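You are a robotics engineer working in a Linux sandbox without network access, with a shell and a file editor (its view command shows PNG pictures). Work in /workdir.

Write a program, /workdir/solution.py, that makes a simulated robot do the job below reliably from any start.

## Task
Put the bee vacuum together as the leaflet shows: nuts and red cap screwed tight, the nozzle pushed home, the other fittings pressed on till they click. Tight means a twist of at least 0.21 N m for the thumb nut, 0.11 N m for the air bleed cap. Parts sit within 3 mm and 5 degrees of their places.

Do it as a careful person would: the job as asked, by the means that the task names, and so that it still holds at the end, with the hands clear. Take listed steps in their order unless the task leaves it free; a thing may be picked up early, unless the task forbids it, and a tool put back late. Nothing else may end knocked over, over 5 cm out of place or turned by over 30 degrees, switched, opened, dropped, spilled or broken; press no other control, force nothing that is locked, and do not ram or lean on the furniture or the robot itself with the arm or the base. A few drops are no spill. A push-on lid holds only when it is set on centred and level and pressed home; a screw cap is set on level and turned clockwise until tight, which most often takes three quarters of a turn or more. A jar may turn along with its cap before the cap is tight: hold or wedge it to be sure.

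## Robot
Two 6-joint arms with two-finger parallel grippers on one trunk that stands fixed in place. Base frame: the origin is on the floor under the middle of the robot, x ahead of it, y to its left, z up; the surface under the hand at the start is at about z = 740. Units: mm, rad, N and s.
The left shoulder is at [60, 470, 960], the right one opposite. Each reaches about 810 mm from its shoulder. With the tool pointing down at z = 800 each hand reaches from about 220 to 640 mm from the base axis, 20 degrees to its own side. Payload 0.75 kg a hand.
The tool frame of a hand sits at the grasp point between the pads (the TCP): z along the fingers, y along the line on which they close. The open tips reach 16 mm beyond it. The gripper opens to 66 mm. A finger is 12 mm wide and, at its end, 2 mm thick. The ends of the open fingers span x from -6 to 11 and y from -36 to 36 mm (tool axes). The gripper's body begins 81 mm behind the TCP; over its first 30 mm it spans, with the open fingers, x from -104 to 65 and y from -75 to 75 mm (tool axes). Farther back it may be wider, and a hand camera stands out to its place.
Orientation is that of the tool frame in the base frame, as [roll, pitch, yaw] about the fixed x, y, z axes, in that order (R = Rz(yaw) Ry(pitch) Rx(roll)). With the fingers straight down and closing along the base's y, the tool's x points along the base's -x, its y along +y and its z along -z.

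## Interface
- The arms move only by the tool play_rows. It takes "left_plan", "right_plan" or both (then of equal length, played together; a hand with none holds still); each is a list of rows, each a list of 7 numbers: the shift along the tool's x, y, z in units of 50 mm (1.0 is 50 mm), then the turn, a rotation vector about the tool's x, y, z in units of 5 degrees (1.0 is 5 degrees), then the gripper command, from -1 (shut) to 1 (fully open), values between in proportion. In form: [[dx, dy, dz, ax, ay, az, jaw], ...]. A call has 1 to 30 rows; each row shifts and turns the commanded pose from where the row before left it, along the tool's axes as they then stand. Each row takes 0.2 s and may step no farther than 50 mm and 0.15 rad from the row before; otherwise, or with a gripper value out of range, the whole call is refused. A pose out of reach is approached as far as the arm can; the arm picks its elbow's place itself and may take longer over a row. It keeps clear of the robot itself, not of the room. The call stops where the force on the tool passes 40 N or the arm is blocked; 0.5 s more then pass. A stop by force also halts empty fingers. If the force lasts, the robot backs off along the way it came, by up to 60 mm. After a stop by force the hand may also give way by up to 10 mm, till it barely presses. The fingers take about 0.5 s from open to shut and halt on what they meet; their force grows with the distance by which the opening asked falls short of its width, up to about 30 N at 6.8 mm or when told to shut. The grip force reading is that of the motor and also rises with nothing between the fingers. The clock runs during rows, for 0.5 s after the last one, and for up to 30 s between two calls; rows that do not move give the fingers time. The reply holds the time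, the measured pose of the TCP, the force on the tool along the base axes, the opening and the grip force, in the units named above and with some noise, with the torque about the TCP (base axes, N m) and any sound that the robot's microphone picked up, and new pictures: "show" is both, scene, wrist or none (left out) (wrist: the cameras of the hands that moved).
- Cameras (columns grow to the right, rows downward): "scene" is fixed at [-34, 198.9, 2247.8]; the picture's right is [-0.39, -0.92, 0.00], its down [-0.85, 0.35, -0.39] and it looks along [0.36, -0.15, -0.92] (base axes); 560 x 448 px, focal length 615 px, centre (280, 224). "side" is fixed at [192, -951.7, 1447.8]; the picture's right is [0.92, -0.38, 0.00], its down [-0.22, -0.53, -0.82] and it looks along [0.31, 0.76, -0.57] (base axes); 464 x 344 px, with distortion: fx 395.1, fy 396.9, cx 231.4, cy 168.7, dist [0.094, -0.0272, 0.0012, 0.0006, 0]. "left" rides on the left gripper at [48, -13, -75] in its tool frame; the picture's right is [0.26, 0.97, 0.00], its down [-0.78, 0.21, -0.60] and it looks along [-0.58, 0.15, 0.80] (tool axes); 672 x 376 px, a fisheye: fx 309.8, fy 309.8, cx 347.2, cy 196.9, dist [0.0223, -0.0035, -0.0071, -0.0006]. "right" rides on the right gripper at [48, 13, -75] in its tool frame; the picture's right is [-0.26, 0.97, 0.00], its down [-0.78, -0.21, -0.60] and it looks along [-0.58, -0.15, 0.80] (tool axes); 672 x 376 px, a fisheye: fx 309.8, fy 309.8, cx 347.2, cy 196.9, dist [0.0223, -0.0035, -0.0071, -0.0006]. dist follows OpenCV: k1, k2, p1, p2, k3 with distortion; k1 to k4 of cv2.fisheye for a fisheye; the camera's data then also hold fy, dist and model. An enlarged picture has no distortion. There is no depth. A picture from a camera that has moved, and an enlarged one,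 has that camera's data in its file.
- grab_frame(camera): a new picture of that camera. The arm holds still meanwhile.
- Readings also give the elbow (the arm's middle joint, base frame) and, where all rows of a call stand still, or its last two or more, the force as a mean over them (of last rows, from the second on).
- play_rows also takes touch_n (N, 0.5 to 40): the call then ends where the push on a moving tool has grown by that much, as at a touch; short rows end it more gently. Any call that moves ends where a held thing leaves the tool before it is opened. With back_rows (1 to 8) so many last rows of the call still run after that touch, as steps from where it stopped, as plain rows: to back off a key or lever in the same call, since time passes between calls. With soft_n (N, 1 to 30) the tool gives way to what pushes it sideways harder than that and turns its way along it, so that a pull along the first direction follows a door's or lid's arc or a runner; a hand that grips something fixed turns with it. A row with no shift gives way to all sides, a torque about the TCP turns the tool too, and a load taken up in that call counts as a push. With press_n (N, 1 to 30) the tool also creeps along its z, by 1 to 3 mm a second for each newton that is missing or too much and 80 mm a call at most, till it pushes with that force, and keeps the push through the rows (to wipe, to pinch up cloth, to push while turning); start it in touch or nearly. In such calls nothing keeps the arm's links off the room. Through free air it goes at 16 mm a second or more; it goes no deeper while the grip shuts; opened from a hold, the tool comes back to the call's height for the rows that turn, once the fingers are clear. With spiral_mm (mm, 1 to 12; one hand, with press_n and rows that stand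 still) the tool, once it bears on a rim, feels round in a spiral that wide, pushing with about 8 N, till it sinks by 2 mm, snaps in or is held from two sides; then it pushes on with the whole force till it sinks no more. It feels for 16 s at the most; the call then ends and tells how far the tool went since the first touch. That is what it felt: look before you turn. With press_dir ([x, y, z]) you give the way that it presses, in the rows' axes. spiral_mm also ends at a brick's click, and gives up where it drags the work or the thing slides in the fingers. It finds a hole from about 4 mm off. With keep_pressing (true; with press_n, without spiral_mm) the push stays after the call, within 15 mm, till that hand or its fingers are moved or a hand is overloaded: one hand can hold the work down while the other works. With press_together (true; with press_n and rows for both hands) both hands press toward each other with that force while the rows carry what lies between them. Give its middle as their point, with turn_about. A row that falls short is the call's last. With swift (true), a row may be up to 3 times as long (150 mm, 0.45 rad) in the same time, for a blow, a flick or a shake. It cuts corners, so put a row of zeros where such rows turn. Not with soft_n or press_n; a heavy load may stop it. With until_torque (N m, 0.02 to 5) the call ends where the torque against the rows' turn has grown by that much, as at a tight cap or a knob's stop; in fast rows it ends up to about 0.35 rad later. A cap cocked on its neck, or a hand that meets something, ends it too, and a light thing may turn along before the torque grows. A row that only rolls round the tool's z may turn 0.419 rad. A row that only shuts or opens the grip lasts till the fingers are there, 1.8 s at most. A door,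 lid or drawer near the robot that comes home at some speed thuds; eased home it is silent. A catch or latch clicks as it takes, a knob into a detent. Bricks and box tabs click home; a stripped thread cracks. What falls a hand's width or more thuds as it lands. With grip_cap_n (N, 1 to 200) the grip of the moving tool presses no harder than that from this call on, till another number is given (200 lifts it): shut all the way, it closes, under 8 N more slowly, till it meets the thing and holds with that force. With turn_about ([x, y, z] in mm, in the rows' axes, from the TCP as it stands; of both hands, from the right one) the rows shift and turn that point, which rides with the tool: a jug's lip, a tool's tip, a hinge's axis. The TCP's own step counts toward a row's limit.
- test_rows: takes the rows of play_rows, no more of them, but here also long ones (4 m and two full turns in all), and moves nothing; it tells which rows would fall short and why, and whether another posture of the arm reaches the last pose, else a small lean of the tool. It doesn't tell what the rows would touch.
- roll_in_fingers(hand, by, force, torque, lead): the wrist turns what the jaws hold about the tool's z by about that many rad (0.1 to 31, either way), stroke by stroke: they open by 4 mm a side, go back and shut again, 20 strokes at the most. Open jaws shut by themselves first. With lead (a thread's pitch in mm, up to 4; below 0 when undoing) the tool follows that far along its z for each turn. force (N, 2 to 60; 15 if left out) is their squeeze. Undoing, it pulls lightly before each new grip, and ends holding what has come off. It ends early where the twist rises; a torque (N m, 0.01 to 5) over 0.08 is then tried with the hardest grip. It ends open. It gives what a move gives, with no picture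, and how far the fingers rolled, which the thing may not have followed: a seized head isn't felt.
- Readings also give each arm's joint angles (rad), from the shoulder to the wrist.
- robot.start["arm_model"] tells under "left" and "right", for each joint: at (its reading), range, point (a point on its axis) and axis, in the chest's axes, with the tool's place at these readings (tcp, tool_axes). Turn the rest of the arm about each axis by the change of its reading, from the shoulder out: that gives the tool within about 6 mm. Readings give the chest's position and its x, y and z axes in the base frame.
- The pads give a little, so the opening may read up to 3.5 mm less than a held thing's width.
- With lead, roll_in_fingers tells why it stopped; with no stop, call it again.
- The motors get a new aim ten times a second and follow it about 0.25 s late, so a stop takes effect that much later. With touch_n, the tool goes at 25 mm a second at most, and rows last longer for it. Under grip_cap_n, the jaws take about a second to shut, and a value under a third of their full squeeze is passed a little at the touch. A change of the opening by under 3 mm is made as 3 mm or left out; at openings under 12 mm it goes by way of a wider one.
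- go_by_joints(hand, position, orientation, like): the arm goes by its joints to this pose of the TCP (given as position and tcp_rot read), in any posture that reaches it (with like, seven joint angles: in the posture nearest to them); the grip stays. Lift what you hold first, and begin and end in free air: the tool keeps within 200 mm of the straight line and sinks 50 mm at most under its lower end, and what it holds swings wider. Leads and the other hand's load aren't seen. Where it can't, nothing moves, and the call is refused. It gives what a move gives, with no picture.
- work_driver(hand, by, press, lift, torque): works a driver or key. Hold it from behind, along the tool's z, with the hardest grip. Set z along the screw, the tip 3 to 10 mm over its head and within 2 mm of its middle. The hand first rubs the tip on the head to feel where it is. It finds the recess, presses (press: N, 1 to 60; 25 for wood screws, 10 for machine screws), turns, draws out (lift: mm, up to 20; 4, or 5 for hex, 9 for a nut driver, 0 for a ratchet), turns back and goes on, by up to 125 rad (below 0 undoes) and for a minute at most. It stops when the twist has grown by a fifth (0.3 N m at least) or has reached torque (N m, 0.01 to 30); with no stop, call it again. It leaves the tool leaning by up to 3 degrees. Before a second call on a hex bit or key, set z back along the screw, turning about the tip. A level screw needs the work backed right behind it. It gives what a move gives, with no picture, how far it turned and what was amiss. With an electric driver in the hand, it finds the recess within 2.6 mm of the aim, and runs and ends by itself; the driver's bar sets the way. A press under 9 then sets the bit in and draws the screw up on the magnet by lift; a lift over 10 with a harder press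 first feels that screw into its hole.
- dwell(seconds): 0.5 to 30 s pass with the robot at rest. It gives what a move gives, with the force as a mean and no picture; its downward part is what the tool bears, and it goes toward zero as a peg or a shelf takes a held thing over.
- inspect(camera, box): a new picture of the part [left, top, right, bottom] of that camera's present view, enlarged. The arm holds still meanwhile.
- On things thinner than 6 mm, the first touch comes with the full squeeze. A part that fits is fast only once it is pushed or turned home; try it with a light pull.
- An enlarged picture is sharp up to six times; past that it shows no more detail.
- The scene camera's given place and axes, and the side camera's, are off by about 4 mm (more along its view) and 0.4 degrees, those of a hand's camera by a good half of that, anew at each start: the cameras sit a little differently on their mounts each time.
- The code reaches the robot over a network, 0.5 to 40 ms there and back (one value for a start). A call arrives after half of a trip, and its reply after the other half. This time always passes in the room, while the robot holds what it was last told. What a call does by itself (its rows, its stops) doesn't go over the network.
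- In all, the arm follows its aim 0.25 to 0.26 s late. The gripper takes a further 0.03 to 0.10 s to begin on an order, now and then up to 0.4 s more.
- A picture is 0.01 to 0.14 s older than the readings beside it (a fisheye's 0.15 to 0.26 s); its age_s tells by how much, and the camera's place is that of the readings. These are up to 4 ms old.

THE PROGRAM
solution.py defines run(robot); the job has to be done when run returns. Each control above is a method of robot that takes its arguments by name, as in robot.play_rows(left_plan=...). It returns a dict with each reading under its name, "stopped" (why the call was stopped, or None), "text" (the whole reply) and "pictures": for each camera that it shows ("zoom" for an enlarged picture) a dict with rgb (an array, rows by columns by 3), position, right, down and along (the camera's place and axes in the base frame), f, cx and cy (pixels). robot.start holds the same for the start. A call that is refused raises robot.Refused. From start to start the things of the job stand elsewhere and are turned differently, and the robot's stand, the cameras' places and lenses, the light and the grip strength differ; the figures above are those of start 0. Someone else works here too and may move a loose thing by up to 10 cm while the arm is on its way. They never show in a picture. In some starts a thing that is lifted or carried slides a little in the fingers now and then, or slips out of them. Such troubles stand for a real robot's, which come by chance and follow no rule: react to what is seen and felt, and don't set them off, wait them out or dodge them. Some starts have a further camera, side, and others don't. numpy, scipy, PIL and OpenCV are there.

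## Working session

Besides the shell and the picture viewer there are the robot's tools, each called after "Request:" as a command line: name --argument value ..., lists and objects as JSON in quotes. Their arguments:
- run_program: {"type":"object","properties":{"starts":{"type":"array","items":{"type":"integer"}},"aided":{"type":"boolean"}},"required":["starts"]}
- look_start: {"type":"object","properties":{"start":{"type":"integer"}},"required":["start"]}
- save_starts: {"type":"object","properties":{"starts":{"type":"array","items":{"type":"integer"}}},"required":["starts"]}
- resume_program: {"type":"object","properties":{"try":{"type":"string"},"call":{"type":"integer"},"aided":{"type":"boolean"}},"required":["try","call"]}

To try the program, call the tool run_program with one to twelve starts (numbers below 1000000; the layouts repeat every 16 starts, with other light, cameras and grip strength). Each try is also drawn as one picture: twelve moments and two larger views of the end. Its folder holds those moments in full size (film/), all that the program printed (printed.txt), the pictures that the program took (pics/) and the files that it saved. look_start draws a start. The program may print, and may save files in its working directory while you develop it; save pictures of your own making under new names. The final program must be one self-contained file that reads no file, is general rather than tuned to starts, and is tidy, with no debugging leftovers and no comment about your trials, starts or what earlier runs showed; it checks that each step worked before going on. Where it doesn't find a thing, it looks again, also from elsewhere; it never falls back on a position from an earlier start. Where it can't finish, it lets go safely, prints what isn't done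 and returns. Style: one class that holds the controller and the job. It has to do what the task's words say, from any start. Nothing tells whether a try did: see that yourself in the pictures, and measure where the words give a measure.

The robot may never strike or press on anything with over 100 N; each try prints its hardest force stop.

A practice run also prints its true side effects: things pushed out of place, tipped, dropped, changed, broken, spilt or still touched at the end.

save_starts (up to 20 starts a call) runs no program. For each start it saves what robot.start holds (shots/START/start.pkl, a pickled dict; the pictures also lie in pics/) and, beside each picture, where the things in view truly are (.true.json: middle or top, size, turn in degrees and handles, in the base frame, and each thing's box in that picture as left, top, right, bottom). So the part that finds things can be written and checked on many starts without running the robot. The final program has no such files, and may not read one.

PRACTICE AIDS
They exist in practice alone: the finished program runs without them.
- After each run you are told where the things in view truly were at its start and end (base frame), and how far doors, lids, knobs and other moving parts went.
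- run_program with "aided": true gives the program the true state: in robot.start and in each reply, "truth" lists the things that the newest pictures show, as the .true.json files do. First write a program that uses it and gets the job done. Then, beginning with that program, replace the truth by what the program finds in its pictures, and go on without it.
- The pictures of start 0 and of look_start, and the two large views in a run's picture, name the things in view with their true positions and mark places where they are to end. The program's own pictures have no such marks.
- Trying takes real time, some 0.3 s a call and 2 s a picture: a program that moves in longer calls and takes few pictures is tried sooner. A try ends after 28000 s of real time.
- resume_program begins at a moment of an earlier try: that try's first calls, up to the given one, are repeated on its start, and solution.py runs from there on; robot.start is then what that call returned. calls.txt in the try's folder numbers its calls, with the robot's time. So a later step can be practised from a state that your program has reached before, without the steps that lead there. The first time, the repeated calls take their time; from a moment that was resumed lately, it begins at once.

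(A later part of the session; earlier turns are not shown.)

```bash
cd /workdir && cat src/c_vision.py src/d_space.py src/e_parts.py
```

```text
# ---------------------------------------------------------------- fitting models to pictures

def camera_pose(picture):
    axes = np.c_[picture['right'], picture['down'], picture['along']]
    return pose(Rotation.from_matrix(axes).as_matrix(), picture['position'])


def make_view(picture, camera):
    """A picture without distortion, taken from the given camera pose."""
    rgb = np.asarray(picture['rgb'])
    return Record(rgb=rgb, image=np.log(cv2.GaussianBlur(rgb.astype(np.float32), (0, 0), 0.8) + 25), f=picture['f'],
                  centre=np.array([picture['cx'], picture['cy']]) - 0.5, camera=camera, ridges=None)


def pixels(view, points):
    """Where points, given in the camera's axes, lie in the picture."""
    return view.centre + view.f * points[..., :2] / np.maximum(points[..., 2:], 1)


def in_picture(view, uv, margin=3):
    return np.all((uv > margin) & (uv < np.array(view.image.shape[1::-1]) - 1 - margin), axis=-1)


def outline(shape, eye):
    """Points and directions of a shape's edges as seen from eye, and which of them exist from there."""
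    points, tangents = [p for p, _ in shape.edges], [t for _, t in shape.edges]
    exists = [np.ones(len(p), bool) for p in points]
    for r0, z0, r1, z1, frame, count in shape.flanks:
        x, y, z = apply(inv(frame), eye)
        cosine = (r0 + (r1 - r0) / (z1 - z0) * (z - z0)) / max(np.hypot(x, y), 1e-6)
        for side in (1, -1):
            a = np.arctan2(y, x) + side * np.arccos(np.clip(cosine, -1, 1))
            p, t = line((r0 * np.cos(a), r0 * np.sin(a), z0), (r1 * np.cos(a), r1 * np.sin(a), z1), frame, count)[1]
            points.append(p)
            tangents.append(t)
            exists.append(np.full(count, abs(cosine) < 0.95))
    return np.vstack(points), np.vstack(tangents), np.concatenate(exists)


def hidden_by(shape, points, eye, margin=0.25):
    """Which of the points the shape's bodies hide from eye; all in the shape's axes."""
    hidden = np.zeros(len(points), bool)
    for outer, inner, z0, z1, frame in shape.tubes:
        p = apply(frame, points)
        ray = apply(frame, eye) - p
        rise = np.where(abs(ray[:, 2]) < 1e-6, 1e-6, ray[:, 2])
        a, b = (z0 + margin - p[:, 2]) / rise, (z1 - margin - p[:, 2]) / rise
        enter, leave = np.maximum(np.minimum(a, b), 0), np.minimum(np.maximum(a, b), 1)
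        nearest = np.clip(-(p[:, :2] * ray[:, :2]).sum(1) / ((ray[:, :2] ** 2).sum(1) + 1e-9), enter, leave)
        r = [np.hypot(*(p[:, :2] + t[:, None] * ray[:, :2]).T) for t in (enter, leave, nearest)]
        hidden |= (leave > enter) & (r[2] < outer - margin) & (np.maximum(r[0], r[1]) > inner + margin)
    for normals, limits in shape.solids:
        slope = (eye - points) @ normals.T
        slope = np.where(abs(slope) < 1e-6, 1e-6, slope)
        t = (limits - margin - points @ normals.T) / slope
        hidden |= np.where(slope < 0, t, 0).max(1, initial=0) < np.where(slope > 0, t, 1).min(1, initial=1)
    return hidden


def visible_edges(view, shape, T, blockers=()):
    """The edge points of a shape at pose T that the view shows, with their pixels and normals there."""
    seen = inv(view.camera) @ T
    eye = inv(seen)[:3, 3]
    points, tangents, shown = outline(shape, eye)
    local = apply(seen, points)
    uv = pixels(view, local)
    shown &= (local[:, 2] > 10) & in_picture(view, uv) & ~hidden_by(shape, points, eye)
    for other, place in blockers:
        shown &= ~hidden_by(other, apply(inv(place) @ T, points), apply(inv(place), view.camera[:3, 3]), -0.3)
    along = pixels(view, local + 0.1 * tangents @ seen[:3, :3].T) - uv
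    along /= np.linalg.norm(along, axis=1)[:, None] + 1e-9
    return points[shown], uv[shown], np.c_[-along[:, 1], along[:, 0]][shown]


def nearest_edges(view, uv, normals, reach):
    """Signed distance from each pixel to the picture's edge along its normal, and that edge's weight."""
    steps = np.arange(-int(reach) - 3, int(reach) + 4)
    profile = 0
    for aside in (-2, 0, 2):
        spots = uv[:, None] + steps[:, None] * normals[:, None] + aside * normals[:, None, ::-1] * (1, -1)
        profile = profile + cv2.remap(view.image, spots.astype(np.float32), None, cv2.INTER_LINEAR,
                                      borderMode=cv2.BORDER_REPLICATE) / 3
    slope = np.linalg.norm(profile[:, 2:] - profile[:, :-2], axis=2)
    middle = slope[:, 1:-1]
    peaks = (middle >= slope[:, :-2]) & (middle > slope[:, 2:]) & (middle > 0.045)
    score = peaks * np.sqrt(np.minimum(middle, 0.5)) * np.exp(-0.5 * (steps[2:-2] / (0.6 * reach)) ** 2)
    best, rows = score.argmax(1) + 1, np.arange(len(uv))
    before, top, after = slope[rows, best - 1], slope[rows, best], slope[rows, best + 1]
    shift = np.clip(0.5 * (before - after) / np.minimum(before - 2 * top + after, -1e-6), -0.5, 0.5)
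    return steps[1:-1][best] + shift, np.where(score.max(1) > 0, np.minimum(top / 0.15, 1), 0)


def ridge_maps(view):
    """Edge strength of the half-size picture for eight directions."""
    if view.ridges is None:
        small = cv2.resize(view.image, None, fx=0.5, fy=0.5, interpolation=cv2.INTER_AREA)
        gx, gy = cv2.Sobel(small, -1, 1, 0) / 4, cv2.Sobel(small, -1, 0, 1) / 4
        xx, xy, yy = (gx * gx).sum(2), (gx * gy).sum(2), (gy * gy).sum(2)
        strength = np.sqrt(xx + yy) + 1e-6
        view.ridges = [(np.minimum(strength / 0.35, 1) * ((xx * c * c + 2 * xy * c * s + yy * s * s) / strength ** 2) ** 4)
                       .astype(np.float32) for c, s in zip(np.cos(np.arange(8) * np.pi / 8), np.sin(np.arange(8) * np.pi / 8))]
    return view.ridges


def shifts(xs, ys, zs=(0,), yaws=(0,)):
    """All combinations of these shifts and turns about z, as poses."""
    x, y, z, yaw = np.array(np.meshgrid(xs, ys, zs, yaws), float).reshape(4, -1)
    result = np.tile(np.eye(4), (len(x), 1, 1))
    result[:, :3, 3] = np.c_[x, y, z]
    result[:, 0, 0] = result[:, 1, 1] = np.cos(yaw)
    result[:, 1, 0], result[:, 0, 1] = np.sin(yaw), -np.sin(yaw)
    return result


def span(half, pitch):
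    count = int(np.ceil(half / pitch))
    return np.arange(-count, count + 1) * pitch


def search(view, shape, T, candidates, blockers=(), blur=3):
    """The one among candidate poses near T whose edges agree best with the picture, and its score."""
    points, _, normals = visible_edges(view, shape, T, blockers)
    if len(points) < 8:
        return T, 0.0
    every, blur = 1 + len(points) // 250, int(np.clip(blur / 1.5, 1, 9)) | 1
    points, normals = points[::every], normals[::every]
    maps = np.array([cv2.GaussianBlur(cv2.dilate(m, np.ones((blur, blur))), (0, 0), 0.5 + blur / 2) for m in ridge_maps(view)])
    direction = np.round(np.arctan2(normals[:, 1], normals[:, 0]) / (np.pi / 8)).astype(int) % 8
    scores = []
    for first in range(0, len(candidates), 1000):
        seen = inv(view.camera) @ candidates[first:first + 1000]
        uv = pixels(view, points @ seen[:, :3, :3].transpose(0, 2, 1) + seen[:, None, :3, 3])
        inside = in_picture(view, uv)
        uv = np.where(inside[..., None], uv / 2, 0).astype(int)
        scores.append(np.where(inside, maps[direction, uv[..., 1], uv[..., 0]], 0.12).mean(1))
    scores = np.concatenate(scores)
    return candidates[scores.argmax()], float(scores.max())


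def fit(view, shape, T, doubt, blockers=(), reaches=(12, 8, 5, 3, 2.5), prior=None):
    """Draws a shape's pose onto the picture's edges. doubt: how far, along the base's axes, it may be from the prior."""
    prior = T if prior is None else prior
    axes = np.kron(np.eye(2), prior[:3, :3]) / np.array(doubt, float)[:, None]
    firmness = axes.T @ axes
    for reach in reaches:
        points, uv, normals = visible_edges(view, shape, T, blockers)
        if len(points) < 8:
            return Record(T=T, share=0.0, count=0, information=np.zeros((6, 6)))
        rough = shape.rough * view.f / norm(apply(T, points.mean(0)) - view.camera[:3, 3])
        distance, weight = nearest_edges(view, uv, normals, reach + 1.5 * rough)
        wanted = (uv * normals).sum(1) + distance
        for round_ in range(4):
            seen = inv(view.camera) @ T
            local = apply(seen, points)
            miss = wanted - (pixels(view, local) * normals).sum(1)
            pull = view.f / local[:, 2:] * np.c_[normals, -(normals * local[:, :2]).sum(1) / local[:, 2]] @ seen[:3, :3]
            jacobian = np.c_[pull, np.cross(points, pull)]
            trust = weight / (1 + (miss / max(0.6 + 2 * rough, 0.6 * reach / (1 + round_))) ** 2) / 4
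            information = jacobian.T @ (jacobian * trust[:, None])
            T = T @ step(np.linalg.solve(information + firmness, jacobian.T @ (trust * miss) + firmness @ gap(T, prior)))
    agree = (abs(miss) < 1.3 + 1.3 * rough) & (weight > 0)
    return Record(T=T, share=float(agree.mean()), count=int(agree.sum()), information=information)


def best_fit(view, shape, T, doubt, blockers=()):
    """Fits from several distances, since edges that lie close together are easily mistaken for one another."""
    ray, best = apply(T, (shape.low + shape.high) / 2) - view.camera[:3, 3], None
    for nearer, reach in ((0, 6), (0, 14), (0.015, 10), (-0.015, 10), (0.035, 10), (-0.035, 10)):
        found = fit(view, shape, pose(None, -nearer * ray) @ T, doubt, blockers, (reach, reach, 5, 3, 2.5), T)
        best = found if best is None or found.share > best.share + 0.02 else best
        if best.share > 0.88:
            break
    return best


# ---------------------------------------------------------------- room for the hand

HAND_BODY = np.array(
    [(x, y, z) for x in (-35, 0, 35) for y in (-75, -38, 0, 38, 75) for z in (-81, -111)]
    + [(x, y, z) for x, z in ((-60, -105), (-100, -100), (-110, -140)) for y in (-25, 25)]
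    + [(x, y, z) for x in (42, 65) for y in (-24, 0, 24) for z in (-68, -90)]
    + [(40 * np.cos(a), 40 * np.sin(a), z) for a in np.arange(6) * 60 * DEG for z in (-160, -215)], float)
HAND = model([block((-35, -75, -111), (35, 75, -81)), block((-110, -25, -140), (0, 25, -100)), block((0, -24, -90), (65, 24, -68)),
              block((-28, -45, -81), (25, 45, -30)), block((-17, -30, -30), (17, 30, 16)), tube(40, 0, -215, -111),
              line((-110, -75, -215), (65, 75, 16), count=40)])


def distance_to(shape, points):
    """Distance of each point from the shape's bodies, negative inside."""
    result = np.full(len(points), 1e3)
    for outer, inner, z0, z1, frame in shape.tubes:
        x, y, z = apply(frame, points).T
        r = np.hypot(x, y)
        aside = np.maximum(r - outer, inner - r if inner else -1e3)
        along = np.maximum(z0 - z, z - z1)
        result = np.minimum(result, np.where((aside > 0) & (along > 0), np.hypot(aside, along), np.maximum(aside, along)))
    for normals, limits in shape.solids:
        result = np.minimum(result, (points @ normals.T - limits).max(1))
    return result


def clearance(points, obstacles):
    """Distance of each point from the nearest of the obstacles, as far as it is under about 40 mm."""
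    result = np.full(len(points), 40.0)
    for shape, T in obstacles:
        local = apply(inv(T), points)
        near = np.all((local > shape.low - 40) & (local < shape.high + 40), axis=1)
        if near.any():
            result[near] = np.minimum(result[near], distance_to(shape, local[near]))
    return result


def disc_of(shape, T):
    """Middle and radius of a disc on the table that covers the shape."""
    (x, y), radius = cv2.minEnclosingCircle(apply(T, shape.points)[:, :2].astype(np.float32))
    return x, y, radius


def hand_room(hand, T, opening, obstacles):
    """How much room the hand has at this pose, in mm; under 0 it touches something or is out of reach."""
    q = joints(hand, T)
    if room_in_joints(q) < 0.02:
        return -100.0
    fingers = apply(T, [p for back in (0, 8, 18, 30, 45, 65) for p in finger_corners(opening, back)])
    body = apply(T, HAND_BODY)
    room = clearance(np.r_[fingers, body], obstacles)
    return min(3 * room[:len(fingers)].min(), room[len(fingers):].min(), body[:, 2].min() - TABLE,
               10 + 200 * room_in_joints(q))


def free_of(shape, grasp, opening):
    """How far the tool has to go back from a grasp until its tips are clear of the shape."""
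    tips = [(x, y, 16) for x in (-2, 9) for y in np.linspace(-opening / 2, opening / 2, 15)]
    return 8 + max((back for back in range(0, 60, 2) if distance_to(shape, apply(grasp @ at(z=-back), tips)).min() < 2), default=10)


def strain(hand, T):
    """How far the wrist is twisted from its easy posture."""
    q = joints(hand, T)
    return abs(q[3]) + 0.5 * abs(q[5]) + 3 * max(0.0, 0.6 - q[4]) + 5 * max(0.0, 0.75 - q[2])


def between(A, B, share):
    return A @ step(share * gap(A, B))


def eased(length, pace):
    """Shares of a way of this length, row by row, with a gentle start and end."""
    count = max(1, int(np.ceil(1.4 * length / pace + min(2.0, length / 5))))
    t = np.arange(1, count + 1) / count
    return t - 0.4 * np.sin(2 * np.pi * t) / (2 * np.pi) if count > 2 else t


def in_rows(hand, q, aims):
    """These joint angles, with as many put between them as the limits of a row ask for."""
    result = []
    for aim in aims:
        way = gap(forward(hand, q), forward(hand, aim))
        count = int(max(norm(way[:3]) / 45, norm(way[3:]) / 0.135, abs(aim - q).max() / 0.17)) + 1
        result += [q + (aim - q) * k / count for k in range(1, count + 1)]
        q = aim
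    return result


def climb(hand, T, height):
    """Joint angles that lead from pose T up to a height, drawing the hand in where the arm would be stretched."""
    path, rise = [joints(hand, T)], height - T[2, 3]
    for share in eased(abs(rise), 35) if abs(rise) > 1 else []:
        P = raised(T, share * rise)
        wrist = P[:3, 3] - WRIST_TO_TCP * P[:3, 2] - shoulder(hand)
        reach = max(EASY_REACH, norm(T[:3, 3] - WRIST_TO_TCP * T[:3, 2] - shoulder(hand)) - 0.1 * abs(share * rise))
        excess = max(0.0, 1 - np.sqrt(max(reach ** 2 - wrist[2] ** 2, 1e4)) / norm(wrist[:2]))
        path.append(joints(hand, at(*(-excess * wrist[:2])) @ P))
    return [np.clip(q, JOINT_LOW, JOINT_HIGH) for q in path]


# ---------------------------------------------------------------- what is known of each part

STROKE = 5.5  # of the wrist when it turns a nut
WRIST_FRICTION = 0.07  # N m
GENTLE = 7.0  # N, the most that a part is pushed with before it has entered its seat
LEAST_MERIT = 4.5
SURE_SHARE = 0.72
GOOD_SHARE = 0.5  # of a model's edges must be found in a picture
PINCH = at(3, 0, 10)  # the point between the pads at which things are taken
ANY_TILT = (0, 12, 24, 34, 44, 56, 68)
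FEELING_ROUND = ((0, 0), (0, 0), (1.3, 0), (-1.3, 0), (0, 1.3), (0, -1.3), (2.6, 0), (-2.6, 0), (0, 2.6), (0, -2.6))


def part(pinch, width, seat, entry, force, tilts=(0, 12, 24), round=True, wall=0.0, wide=False, clicks=False, tight=0.0):
    """pinch: height at which it is taken; seat: its place on the can; entry: how far before that it first meets the rest;
    force: what presses it home; tilts: of the hand that fits it; wall: radius of the wall by which it is taken;
    wide: it hides the can from the hand that holds it; tight: the twist asked for, if it is screwed on."""
    return Record(pinch=pinch, width=width, seat=seat, entry=entry, force=force, tilts=tilts, round=round, wall=wall,
                  wide=wide, clicks=clicks, tight=tight)


PLATE_TOP = at(z=129)
NOZZLE_SEAT = ELBOW_TUBE @ at(z=55)
PARTS = {
    'can': part(108, 22, ORIGIN, 0, 0, round=False),
    'board': part(0, 0, ORIGIN, 0, 0, round=False),
    'cage': part(93, 2, at(z=6), 14, 4, wall=49, wide=True),
    'cage top': part(17, 30, at(z=100), 6, 26, clicks=True),
    'ring': part(9, 8, at(z=115), 6, 3, wall=79.5, wide=True),
    'plate': part(16, 28, at(z=123), 14, 8, (0, 12, 24, 34), round=False, wide=True),
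    'nut': part(11, 27.4, PLATE_TOP, 9, 3, (0,), tight=0.21),
    'cap': part(11, 28.6, PLATE_TOP @ BLEED_NECK, 12, 3, (0,), tight=0.11),
    'filter': part(16.5, 39, PLATE_TOP @ MOTOR_SEAT, 9, 12),
    'motor': part(50, 54, PLATE_TOP @ MOTOR_SEAT, 20, 30, (0, 12, 24, 34), clicks=True),
    'battery': part(38, 30, PLATE_TOP @ BATTERY_BAY, 13, 28, (0, 12, 24, 34), round=False, clicks=True),
    'muffler': part(14, 45, PLATE_TOP @ MOTOR_SEAT @ at(z=65), 12, 28, (0, 12, 24, 34), clicks=True),
    'elbow': part(33, 28, PLATE_TOP, 20, 28, (32, 40, 48), round=False, clicks=True),
    'nozzle': part(33, 34, PLATE_TOP @ NOZZLE_SEAT, 20, 28, (0, 10, 20, 30)),
}
LUG_GRASPS = [lug @ pose(down(heading * DEG, tilt * DEG), (3, 0, 110)) @ inv(PINCH)
              for lug in LUGS for heading, tilt in ((0, 0), (180, 0), (180, 25), (180, 50))]
TUBE_GRASPS = [pose(rot(y=roll * DEG) @ down(side * np.pi / 2, side * pitch * DEG), (0, -25, 55)) @ inv(PINCH)
               for roll in (0, -25, 25, -65, 65) for pitch in (15, 0, -15, -30, -45, -60) for side in (1, -1)]


def grasps(hand, kind, tilts):
    """Tool poses, in a part's axes, that take it with the fingers leaning by one of the tilts, each with its tilt."""
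    spec, result = PARTS[kind], []
    for tilt in tilts:
        lean = tilt * DEG
        if kind == 'elbow':  # by its upright leg, with the hand over the tube, it can be pressed on in one go
            poses = [pose(down(-np.pi / 2, -lean), (0, -1, spec.pinch))]
        elif kind == 'nozzle':
            poses = [pose(CRADLE[:3, :3].T @ down(0, lean), (0, 0, spec.pinch))]
        else:
            height = spec.pinch - 6 + 6 * np.cos(lean) + 5.5 * np.sin(lean)
            headings = [0] if spec.round else (0, 90) if kind == 'battery' else range(0, 360, 15)
            poses = [pose(down(heading * DEG, lean), (0, -SIDE[hand] * spec.wall, height)) for heading in headings]
        result += [(T @ inv(at(0.5, 0, 10) if spec.tight and not tilt else PINCH), tilt) for T in poses]
    return result


def alike(kind, T):
    """The poses in which a part looks and fits as at pose T."""
    turns = range(0, 360, 15) if PARTS[kind].round else (0, 180) if kind == 'battery' else (0,)
    return [T @ at(yaw=turn * DEG) for turn in turns]


def width_for(kind, grasp):
    return 46 if kind == 'battery' and abs(grasp[1, 1]) > 0.7 else PARTS[kind].width


def opening_for(kind, grasp):
    return min(66, width_for(kind, grasp) + (12 if kind in ('elbow', 'nozzle') else 22))
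```

```bash
cd /workdir && cat src/f_control.py
```

```text
class BeeVacuumJob:
    """The controller of both arms and the steps of the leaflet."""

    def __init__(self, robot):
        self.robot = robot
        self.reading = robot.start
        self.things = []
        self.fixtures = []
        self.clicks = 0
        self.scene_shift = np.zeros(3)
        self.arms = {}
        for hand in HANDS:
            mount = inv(self.read(hand)) @ camera_pose(robot.start['pictures'][hand])
            self.arms[hand] = Record(offset=np.zeros(6), bias=np.zeros(6), lag=np.zeros(6), aim=self.read(hand),
                                     goal=joints(hand, self.read(hand)), opening=66.0, held=None, grasp=None,
                                     given_mount=mount, mount=mount)

    # ------------------------------------------------------------ moving

    def read(self, hand):
        rotation = Rotation.from_euler('xyz', self.reading[hand + '_tcp_rot']).as_matrix()
        return pose(rotation, self.reading[hand + '_position'])

    def angles(self, hand):
        return joints(hand, self.read(hand)) + self.arms[hand].offset

    def tool(self, hand):
        return forward(hand, self.angles(hand))

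    def force(self, hand):
        return np.array(self.reading.get(hand + '_mean force', self.reading[hand + '_ft_force']), float)

    def width(self, hand):
        return self.reading[hand + '_width']

    def forget_aim(self, hand):
        """After a stop or a built-in skill the robot aims at the pose that it has."""
        arm = self.arms[hand]
        arm.aim, arm.goal = self.read(hand), joints(hand, self.read(hand))
        arm.lag, arm.bias = np.array([0, 1.0, 1.0, 0, 0, 0]), np.zeros(6)

    def anchor(self, hand):
        """Makes the robot aim at the pose that the arm has, when it is not known what it aims at."""
        reading = self.reading
        aim = self.read(hand)
        self.reading = self.robot.go_by_joints(hand=hand, position=list(reading[hand + '_position']),
                                               orientation=list(reading[hand + '_tcp_rot']),
                                               like=list(reading[hand + '_joint angles']))
        self.forget_aim(hand)
        self.arms[hand].aim = aim

    def follow(self, hand, path, push=None):
        """Runs through true joint angles, a row each, aiming ahead by the joints' sag and play and by what a push takes."""
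        arm, aims = self.arms[hand], []
        for q in path:
            goal = np.clip(q - arm.offset, JOINT_LOW, JOINT_HIGH)
            middle, half = play(hand, goal)
            extra = np.zeros(6) if push is None else GIVE * (levers(hand, q) @ push)
            arm.lag = np.clip(arm.lag + (6 * (goal - arm.goal) + 2 * extra) / half, -1, 1)
            arm.goal = goal
            aims.append(np.clip(goal + middle + half * arm.lag + arm.bias + extra, JOINT_LOW, JOINT_HIGH))
        while aims:
            aims = in_rows(hand, joints(hand, arm.aim), aims)
            rows = []
            for q in aims[:30]:
                way, arm.aim = gap(arm.aim, forward(hand, q)), forward(hand, q)
                rows.append([*(way[:3] / 50), *(way[3:] / (5 * DEG)), arm.opening / 33 - 1])
            self.play_rows(hand, rows)
            if self.reading['stopped']:
                raise RuntimeError(f"the {hand} arm was stopped: {self.reading['stopped']}")
            short = re.search(r'out of reach.*?row (\d+)', self.reading['text'])
            aims = aims[int(short[1]) if short else 30:]
            if short:
                goal = arm.goal
                self.anchor(hand)
                arm.goal = goal

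    def play_rows(self, hand, rows, **options):
        arm = self.arms[hand]
        self.reading = self.robot.play_rows(**{hand + '_plan': np.array(rows, float).tolist()}, **options)
        self.clicks += len(re.findall('snap|click', self.reading['text']))
        if arm.held:
            arm.held.T = self.tool(hand) @ inv(arm.grasp)
        if self.reading['stopped']:
            self.forget_aim(hand)

    def goal(self, hand):
        return forward(hand, self.arms[hand].goal + self.arms[hand].offset)

    def straight(self, hand, A, B, pace):
        way = gap(A, B)
        return [joints(hand, between(A, B, share)) for share in eased(max(norm(way[:3]), 250 * norm(way[3:])), pace)]

    def glide(self, hand, T, pace=25):
        """Moves the tool along a straight line, by pace mm a row."""
        path = self.straight(hand, self.goal(hand), T, pace)
        self.follow(hand, path + path[-1:] * 3)

    def settle(self, hand, T, within=0.6, along=1.2, point=(3, 0, 10), axes=np.eye(3)):
        """Corrects the aim in free air until a point of the tool is where pose T has it; returns what is left.

        The limits hold across and along the last of the axes. The wrist joints stick and slip,
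        so the last millimetres are left to the waist, the elbow and the shoulder."""
        arm = self.arms[hand]
        for attempt in range(11):
            q, tool = self.angles(hand), self.tool(hand)
            miss, askew = (apply(T, point) - apply(tool, point)) @ axes, norm(gap(tool, T)[3:])
            slack = 1 + 0.08 * attempt
            if attempt == 10 or (norm(miss[:2]) < within * slack and abs(miss[2]) < along * slack and askew < 1.2 * DEG):
                break
            change = joints(hand, T) - q
            if norm(miss) < 4 and askew < 0.9 * DEG:
                used = [0, 1, 2] if abs(miss[2]) > 0.8 * along else [0, 2]
                weights = np.array([1, 1, 0.15])
                change = np.zeros(6)
                change[used] = np.linalg.lstsq((levers(hand, q)[used] @ axes * weights).T, miss * weights, rcond=None)[0]
                change[abs(change) < 0.04 * DEG] = 0
            self.follow(hand, [arm.goal + arm.offset + change])
        wanted = joints(hand, T) - arm.offset
        arm.bias, arm.goal = np.clip(arm.bias + arm.goal - wanted, -2.5 * DEG, 2.5 * DEG), wanted
        return norm(miss[:2])

    def press(self, hand, T, force, direction=(0, 0, -1), entry=100.0, keep=False):
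        """Goes along a line towards pose T and on until it pushes with this force, or a click is heard.

        It stays gentle until it is nearer to T than entry. Returns how far it is short of T."""
        direction, push, aside = np.array(direction, float), 0.0, np.zeros(3)
        rest, clicks = -self.force(hand) @ direction, self.clicks
        depth = (apply(self.tool(hand), PINCH[:3, 3]) - apply(T, PINCH[:3, 3])) @ direction
        for _ in range(40):
            lead = 2.0 if push else max(2.0, -0.3 * depth)
            self.follow(hand, [joints(hand, pose(None, aside + direction * (depth + lead)) @ T)] * 2, direction * push)
            miss = apply(T, PINCH[:3, 3]) - apply(self.tool(hand), PINCH[:3, 3])
            before, depth = depth, -miss @ direction
            felt = -self.force(hand) @ direction - rest
            self.trace(hand, T, depth, push, felt)
            limit = force if -depth < entry - 2.5 else min(force, GENTLE)
            if depth > 7 or self.clicks > clicks or (depth - before < 0.7 and (felt > limit or push > 1.5 * limit)):
                break
            if depth - before < 0.7:
                push += np.clip(0.8 * (limit - felt), 2, 8)
            elif not push:
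                aside += 0.6 * (miss + depth * direction)
        if not keep:
            self.follow(hand, [joints(hand, pose(None, aside + direction * depth) @ T)] * 2)
        return -depth

    def haul(self, hand, path):
        """Drags a load along a path, pulling harder where the arm stays behind, and slackens at the end."""
        ahead = np.zeros(6)
        pieces = [path[first:first + 6] for first in range(0, len(path), 6)] + [path[-1:]] * 4
        for piece in pieces:
            self.follow(hand, [q + ahead for q in piece + piece[-1:]])
            behind = piece[-1] - self.angles(hand)
            ahead = np.clip(ahead + 0.8 * behind * (1, 0.5, 1, 0.5, 0.5, 1), -7 * DEG, 7 * DEG)
            way = gap(self.tool(hand), forward(hand, path[-1]))
            if norm(way[:3]) < 4 and norm(way[3:]) < 2 * DEG:
                break
        self.follow(hand, [self.angles(hand)] * 3)

    def roll(self, hand, angle, pace=0.4, **options):
        """Turns the wrist's last joint alone, by pace rad a row. Tells whether it was stopped."""
        arm, count = self.arms[hand], int(abs(angle) / pace) + 1
        rows = [[0.0] * 5 + [turn / (5 * DEG), arm.opening / 33 - 1] for turn in [angle / count] * count + [0.0] * 2]
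        arm.aim, arm.goal = arm.aim @ at(yaw=angle), arm.goal + (0, 0, 0, 0, 0, angle)
        self.play_rows(hand, rows, **options)
        return bool(self.reading['stopped'])

    def trace(self, *details):
        pass

    def grip(self, hand, opening, **options):
        """Opens or shuts the fingers; the arm keeps its aim."""
        self.arms[hand].opening = opening
        self.play_rows(hand, [[0.0] * 6 + [opening / 33 - 1]] * 3, **options)

    def obstacles(self, *without):
        held = [arm.held for arm in self.arms.values()]
        return self.fixtures + [(SHAPES[thing.kind], thing.T) for thing in self.things
                                if not any(thing is other for other in (*held, *without))]

    def path_room(self, hand, path):
        arm, obstacles = self.arms[hand], self.obstacles()
        points = np.r_[HAND_BODY, [p for back in (0, 25, 50) for p in finger_corners(arm.opening, back)]]
        if arm.held:
            points = np.r_[points, apply(inv(arm.grasp), SHAPES[arm.held.kind].points[::3])]
        swept = np.vstack([apply(forward(hand, np.clip(q, JOINT_LOW, JOINT_HIGH)), points) for q in path])
        return min(clearance(swept, obstacles).min(), swept[:, 2].min() - TABLE + 5)

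    def travel(self, hand, T):
        """Goes up as far as is needed, across by the joints, and down to T."""
        start, routes = self.goal(hand), []
        for height in np.arange(min(max(start[2, 3], T[2, 3]), 1150), 1160, 20):
            up, down_ = climb(hand, start, height), climb(hand, T, height)[::-1]
            a, b = up[-1], down_[0]
            length = max(1.2 * norm(forward(hand, b)[:3, 3] - forward(hand, a)[:3, 3]), 300 * abs(b - a).max())
            across = [a + share * (b - a) for share in np.linspace(0, 1, 3 + int(length / 20))]
            route = up + [a + share * (b - a) for share in eased(length, 42)] + down_
            routes.append((min(self.path_room(hand, up[3:] + across + down_[:-3]), 22), -height, route))
            if routes[-1][0] == 22:
                break
        path = max(routes, key=lambda route: route[:2])[2]
        self.follow(hand, path + path[-1:] * 3)

    def park(self, hand):
        """Takes the arm out of the other one's way and out of the scene camera's view of the table."""
        T = pose(down(1.2 * SIDE[hand]), (170, 740 * SIDE[hand], 1080))
        if norm(self.tool(hand)[:3, 3] - T[:3, 3]) > 40:
            self.travel(hand, T)

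    def take_turn(self, hand):
        """Moves the other arm aside unless it is there already."""
        other = OTHER[hand]
        if self.tool(other)[1, 3] * SIDE[other] < 400:
            self.travel(other, pose(down(), (330, 480 * SIDE[other], 1020)))

    # ------------------------------------------------------------ looking

    def hand_picture(self, hand, box):
        picture = self.robot.inspect(camera=hand, box=[int(v) for v in box])['pictures']['zoom']
        arm = self.arms[hand]
        read = joints(hand, camera_pose(picture) @ inv(arm.given_mount))
        view = make_view(picture, forward(hand, read + arm.offset) @ arm.mount)
        view.read, view.tool = read, forward(hand, read + arm.offset)
        view.fingers = (finger_model(self.width(hand)), view.tool)
        return view

    def look(self, hand, points, margin=10):
        """An enlarged picture from the hand of the region that holds these points."""
        lens = self.robot.start['pictures'][hand]
        local = apply(inv(self.tool(hand) @ self.arms[hand].mount), points)
        aside = np.hypot(local[:, 0], local[:, 1]) + 1e-9
        uv = lens['f'] * np.minimum(np.arctan2(aside, local[:, 2]), 0.85)[:, None] * local[:, :2] / aside[:, None]
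        uv += (lens['cx'], lens['cy'])
        pad = lens['f'] * margin / np.linalg.norm(local, axis=1).mean()
        middle, half = (uv.max(0) + uv.min(0)) / 2, np.maximum((uv.max(0) - uv.min(0)) / 2 + pad, 50)
        size = np.array(lens['rgb'].shape[1::-1])
        low, high = np.clip(middle - half, (110, 0), size - (170, 60)), np.clip(middle + half, (170, 60), size - (90, 0))
        return self.hand_picture(hand, [*low, *high])

    def blockers(self, view, thing):
        """What may stand between the hand's camera and a thing."""
        return [(SHAPES[other.kind], other.T) for other in self.things
                if other is not thing and norm(other.T[:3, 3] - thing.T[:3, 3]) < 260] + [view.fingers]

    def find_in(self, view, thing, within, yaw=0.0, doubt=(20, 20, 3, 0.01, 0.01, 0.2), heights=(-4, 0, 4)):
        """Finds a thing within so many mm of where it is thought to be."""
        shape, blockers, T = SHAPES[thing.kind], self.blockers(view, thing), thing.T
        scale = norm(view.camera[:3, 3] - apply(T, (shape.low + shape.high) / 2)) / view.f
        pitch, turn = max(4 * scale, within / 14), 1.5 / norm(shape.high[:2])
        for reach, pitch, lifts, yaws in ((within, pitch, heights, span(yaw, pitch * turn)),
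                                          (pitch + 1, pitch / 2.5, span(3, 1.5), span(min(yaw, pitch * turn), pitch * turn / 2))):
            moves = shifts(span(reach, pitch), span(reach, pitch), lifts, yaws)
            T, _ = search(view, shape, T, pose(None, T[:3, 3]) @ moves @ pose(T[:3, :3]), blockers, pitch / scale)
        return best_fit(view, shape, T, doubt, blockers)

    def points_of(self, thing):
        return apply(thing.T, SHAPES[thing.kind].points)

    def look_at(self, hand, thing, within=12, yaw=None, lean=0.008):
        """Looks at a thing that stands still and notes its pose, and as thing.seen how it appeared. Tells whether it was seen."""
        lying = lean_of(thing.T) > 0.2
        yaw = (0.0 if PARTS[thing.kind].round and not lying else within / 100) if yaw is None else yaw
        lean = 0.1 if thing.kind == 'elbow' and not thing.built else lean
        doubt = (within / 2, within / 2, min(3, within / 2), lean, lean, max(yaw / 2, 0.01))
        thing.seen = thing.T
        view = self.look(hand, self.points_of(thing), within + 4)
        found = self.find_in(view, thing, within, yaw, doubt)
        if found.share < SURE_SHARE:
            wider = self.find_in(view, thing, within + 22, yaw and yaw + 0.25, np.add(doubt, (8, 8, 1, 0, 0, yaw and 0.1)))
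            found = wider if wider.share > found.share + 0.05 else found
        if found.share < GOOD_SHARE or found.count < 25:
            return False
        self.move_thing(thing, found.T if lean > 0.05 else pose(self.turned_to(thing.T, found.T)[:3, :3], found.T[:3, 3]))
        thing.seen = found.T
        return True

    def turned_to(self, T, like):
        """Pose T, turned about the vertical so that it comes nearest to the pose like."""
        return pose(rot(z=yaw_of(pose(like[:3, :3] @ T[:3, :3].T))) @ T[:3, :3], T[:3, 3])

    def move_thing(self, thing, T):
        """Notes a new pose; what is built into the can goes along with it."""
        thing.T = T
        if thing.built and thing.kind in ('can', 'plate'):
            for other in self.things:
                if other.built:
                    other.T = T @ inv(thing.seat) @ other.seat

    def build_in(self, thing, seat):
        thing.built, thing.seat, thing.T = True, seat, self.thing('can').T @ seat

    # ------------------------------------------------------------ calibration

    def find_mount(self, hand):
        """Learns from the open fingertips where the hand's camera truly sits."""
        arm = self.arms[hand]
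        view = self.hand_picture(hand, [187, 36, 507, 356])
        shape, moves = view.fingers[0], span(9, 1)
        T, _ = search(view, shape, view.tool, view.tool @ shifts(moves, moves, moves))
        found = fit(view, shape, T, (5, 5, 5, 0.004, 0.004, 0.004), prior=view.tool)
        if found.share < GOOD_SHARE:
            return False
        arm.mount = inv(found.T) @ view.camera
        return True

    def viewpoint(self, hand, thing, turn, tilt, distance):
        """A pose from which the hand sees the whole thing, as near to the wished one as the arm can take."""
        target = apply(thing.T, (0, 0, SHAPES[thing.kind].high[2] * 0.7))
        azimuth = np.arctan2(*(target - shoulder(hand))[1::-1])
        for attempt in range(8):
            R = down(azimuth + turn * 0.85 ** attempt, tilt + 0.1 * attempt)
            T = pose(R, target - R @ (48 - 0.35 * distance, 0, 0.94 * distance - 75))
            if T[2, 3] > TABLE + 90 and hand_room(hand, T, 66, self.obstacles()) > 35:
                return T
            distance += 12
        return None

    def calibrate(self):
        """Finds each joint's reading error from pictures of the large parts, taken in various postures."""
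        marks = [self.thing(kind) for kind in ('can', 'plate', 'ring')]
        first, sightings = [mark.T for mark in marks], []
        for hand in HANDS:
            self.take_turn(hand)
            near = min(marks[1:], key=lambda mark: norm(mark.T[:3, 3] - shoulder(hand)))
            mounted, seen = False, 0
            for mark, turn, tilt in ((near, 0, 0), (near, 1.2, 0.15), (near, -1.2, 0.15), (marks[0], 0, 0.3),
                                     (marks[0], 0.7, 0.5), (marks[0], -0.7, 0.5), (near, 0.3, 0.6)):
                T = self.viewpoint(hand, mark, turn, tilt, 250)
                if T is None:
                    continue
                self.travel(hand, T)
                mounted = mounted or self.find_mount(hand)
                within = (60, 35, 25)[min(seen, 2)]
                view = self.look(hand, self.points_of(mark), within)
                found = self.find_in(view, mark, within, 0 if mark.kind == 'ring' else 0.1,
                                     (30, 30, 30, 0.15, 0.15, 0.15), span(within / 2, 12))
                found = fit(view, SHAPES[mark.kind], found.T, (30, 30, 30, 0.15, 0.15, 0.15), [view.fingers])
                if mounted and found.share > GOOD_SHARE:
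                    seen += 1
                    sightings.append(Record(hand=hand, read=view.read, seen=inv(view.camera) @ found.T,
                                            mark=[m.kind for m in marks].index(mark.kind), information=found.information))
                    self.solve_offsets(marks, first, sightings)
            if seen < 3:
                raise RuntimeError(f"the {hand} hand's camera could not be calibrated")
        self.scene_shift = np.mean([mark.T[:3, 3] - T[:3, 3] for mark, T in zip(marks, first)], axis=0)
        for thing in self.things:
            if not any(thing is mark for mark in marks):
                thing.T = pose(None, self.scene_shift) @ thing.T
        self.fixtures = [(shape, pose(None, self.scene_shift) @ T) for shape, T in self.fixtures]

    def solve_offsets(self, marks, first, sightings):
        usual = np.tile([2, 0.4, 0.6, 4, 1.5, 3], 2) * DEG
        floor = np.diag(np.array([0.4, 0.4, 0.6, 0.003, 0.003, 0.003]) ** 2)
        weights = [np.linalg.cholesky(np.linalg.inv(np.linalg.inv(s.information + 1e-3 * np.eye(6)) + floor)).T
                   for s in sightings]

        def misfit(x):
            result = [x[:12] / usual, x[12:] / np.tile([10, 10, 0.05], len(marks))]
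            for s, weight in zip(sightings, weights):
                offset = x[:12].reshape(2, 6)[HANDS.index(s.hand)]
                dx, dy, yaw = x[12:].reshape(-1, 3)[s.mark]
                seen = forward(s.hand, s.read + offset) @ self.arms[s.hand].mount @ s.seen
                place = at(dx, dy) @ first[s.mark] @ at(yaw=yaw)
                result.append(weight @ gap(seen, self.turned_to(place, seen) if marks[s.mark].kind == 'ring' else place))
            return np.concatenate(result)

        x = least_squares(misfit, np.zeros(12 + 3 * len(marks)), x_scale='jac').x
        solution = least_squares(misfit, x, loss='cauchy', f_scale=2.5, x_scale='jac')
        for hand, offset in zip(HANDS, solution.x[:12].reshape(2, 6)):
            self.arms[hand].offset = offset
        for mark, T, (dx, dy, yaw) in zip(marks, first, solution.x[12:].reshape(-1, 3)):
            mark.T = at(dx, dy) @ T @ at(yaw=yaw)
        return solution.fun

    def thing(self, kind):
        return next(thing for thing in self.things if thing.kind == kind)
```

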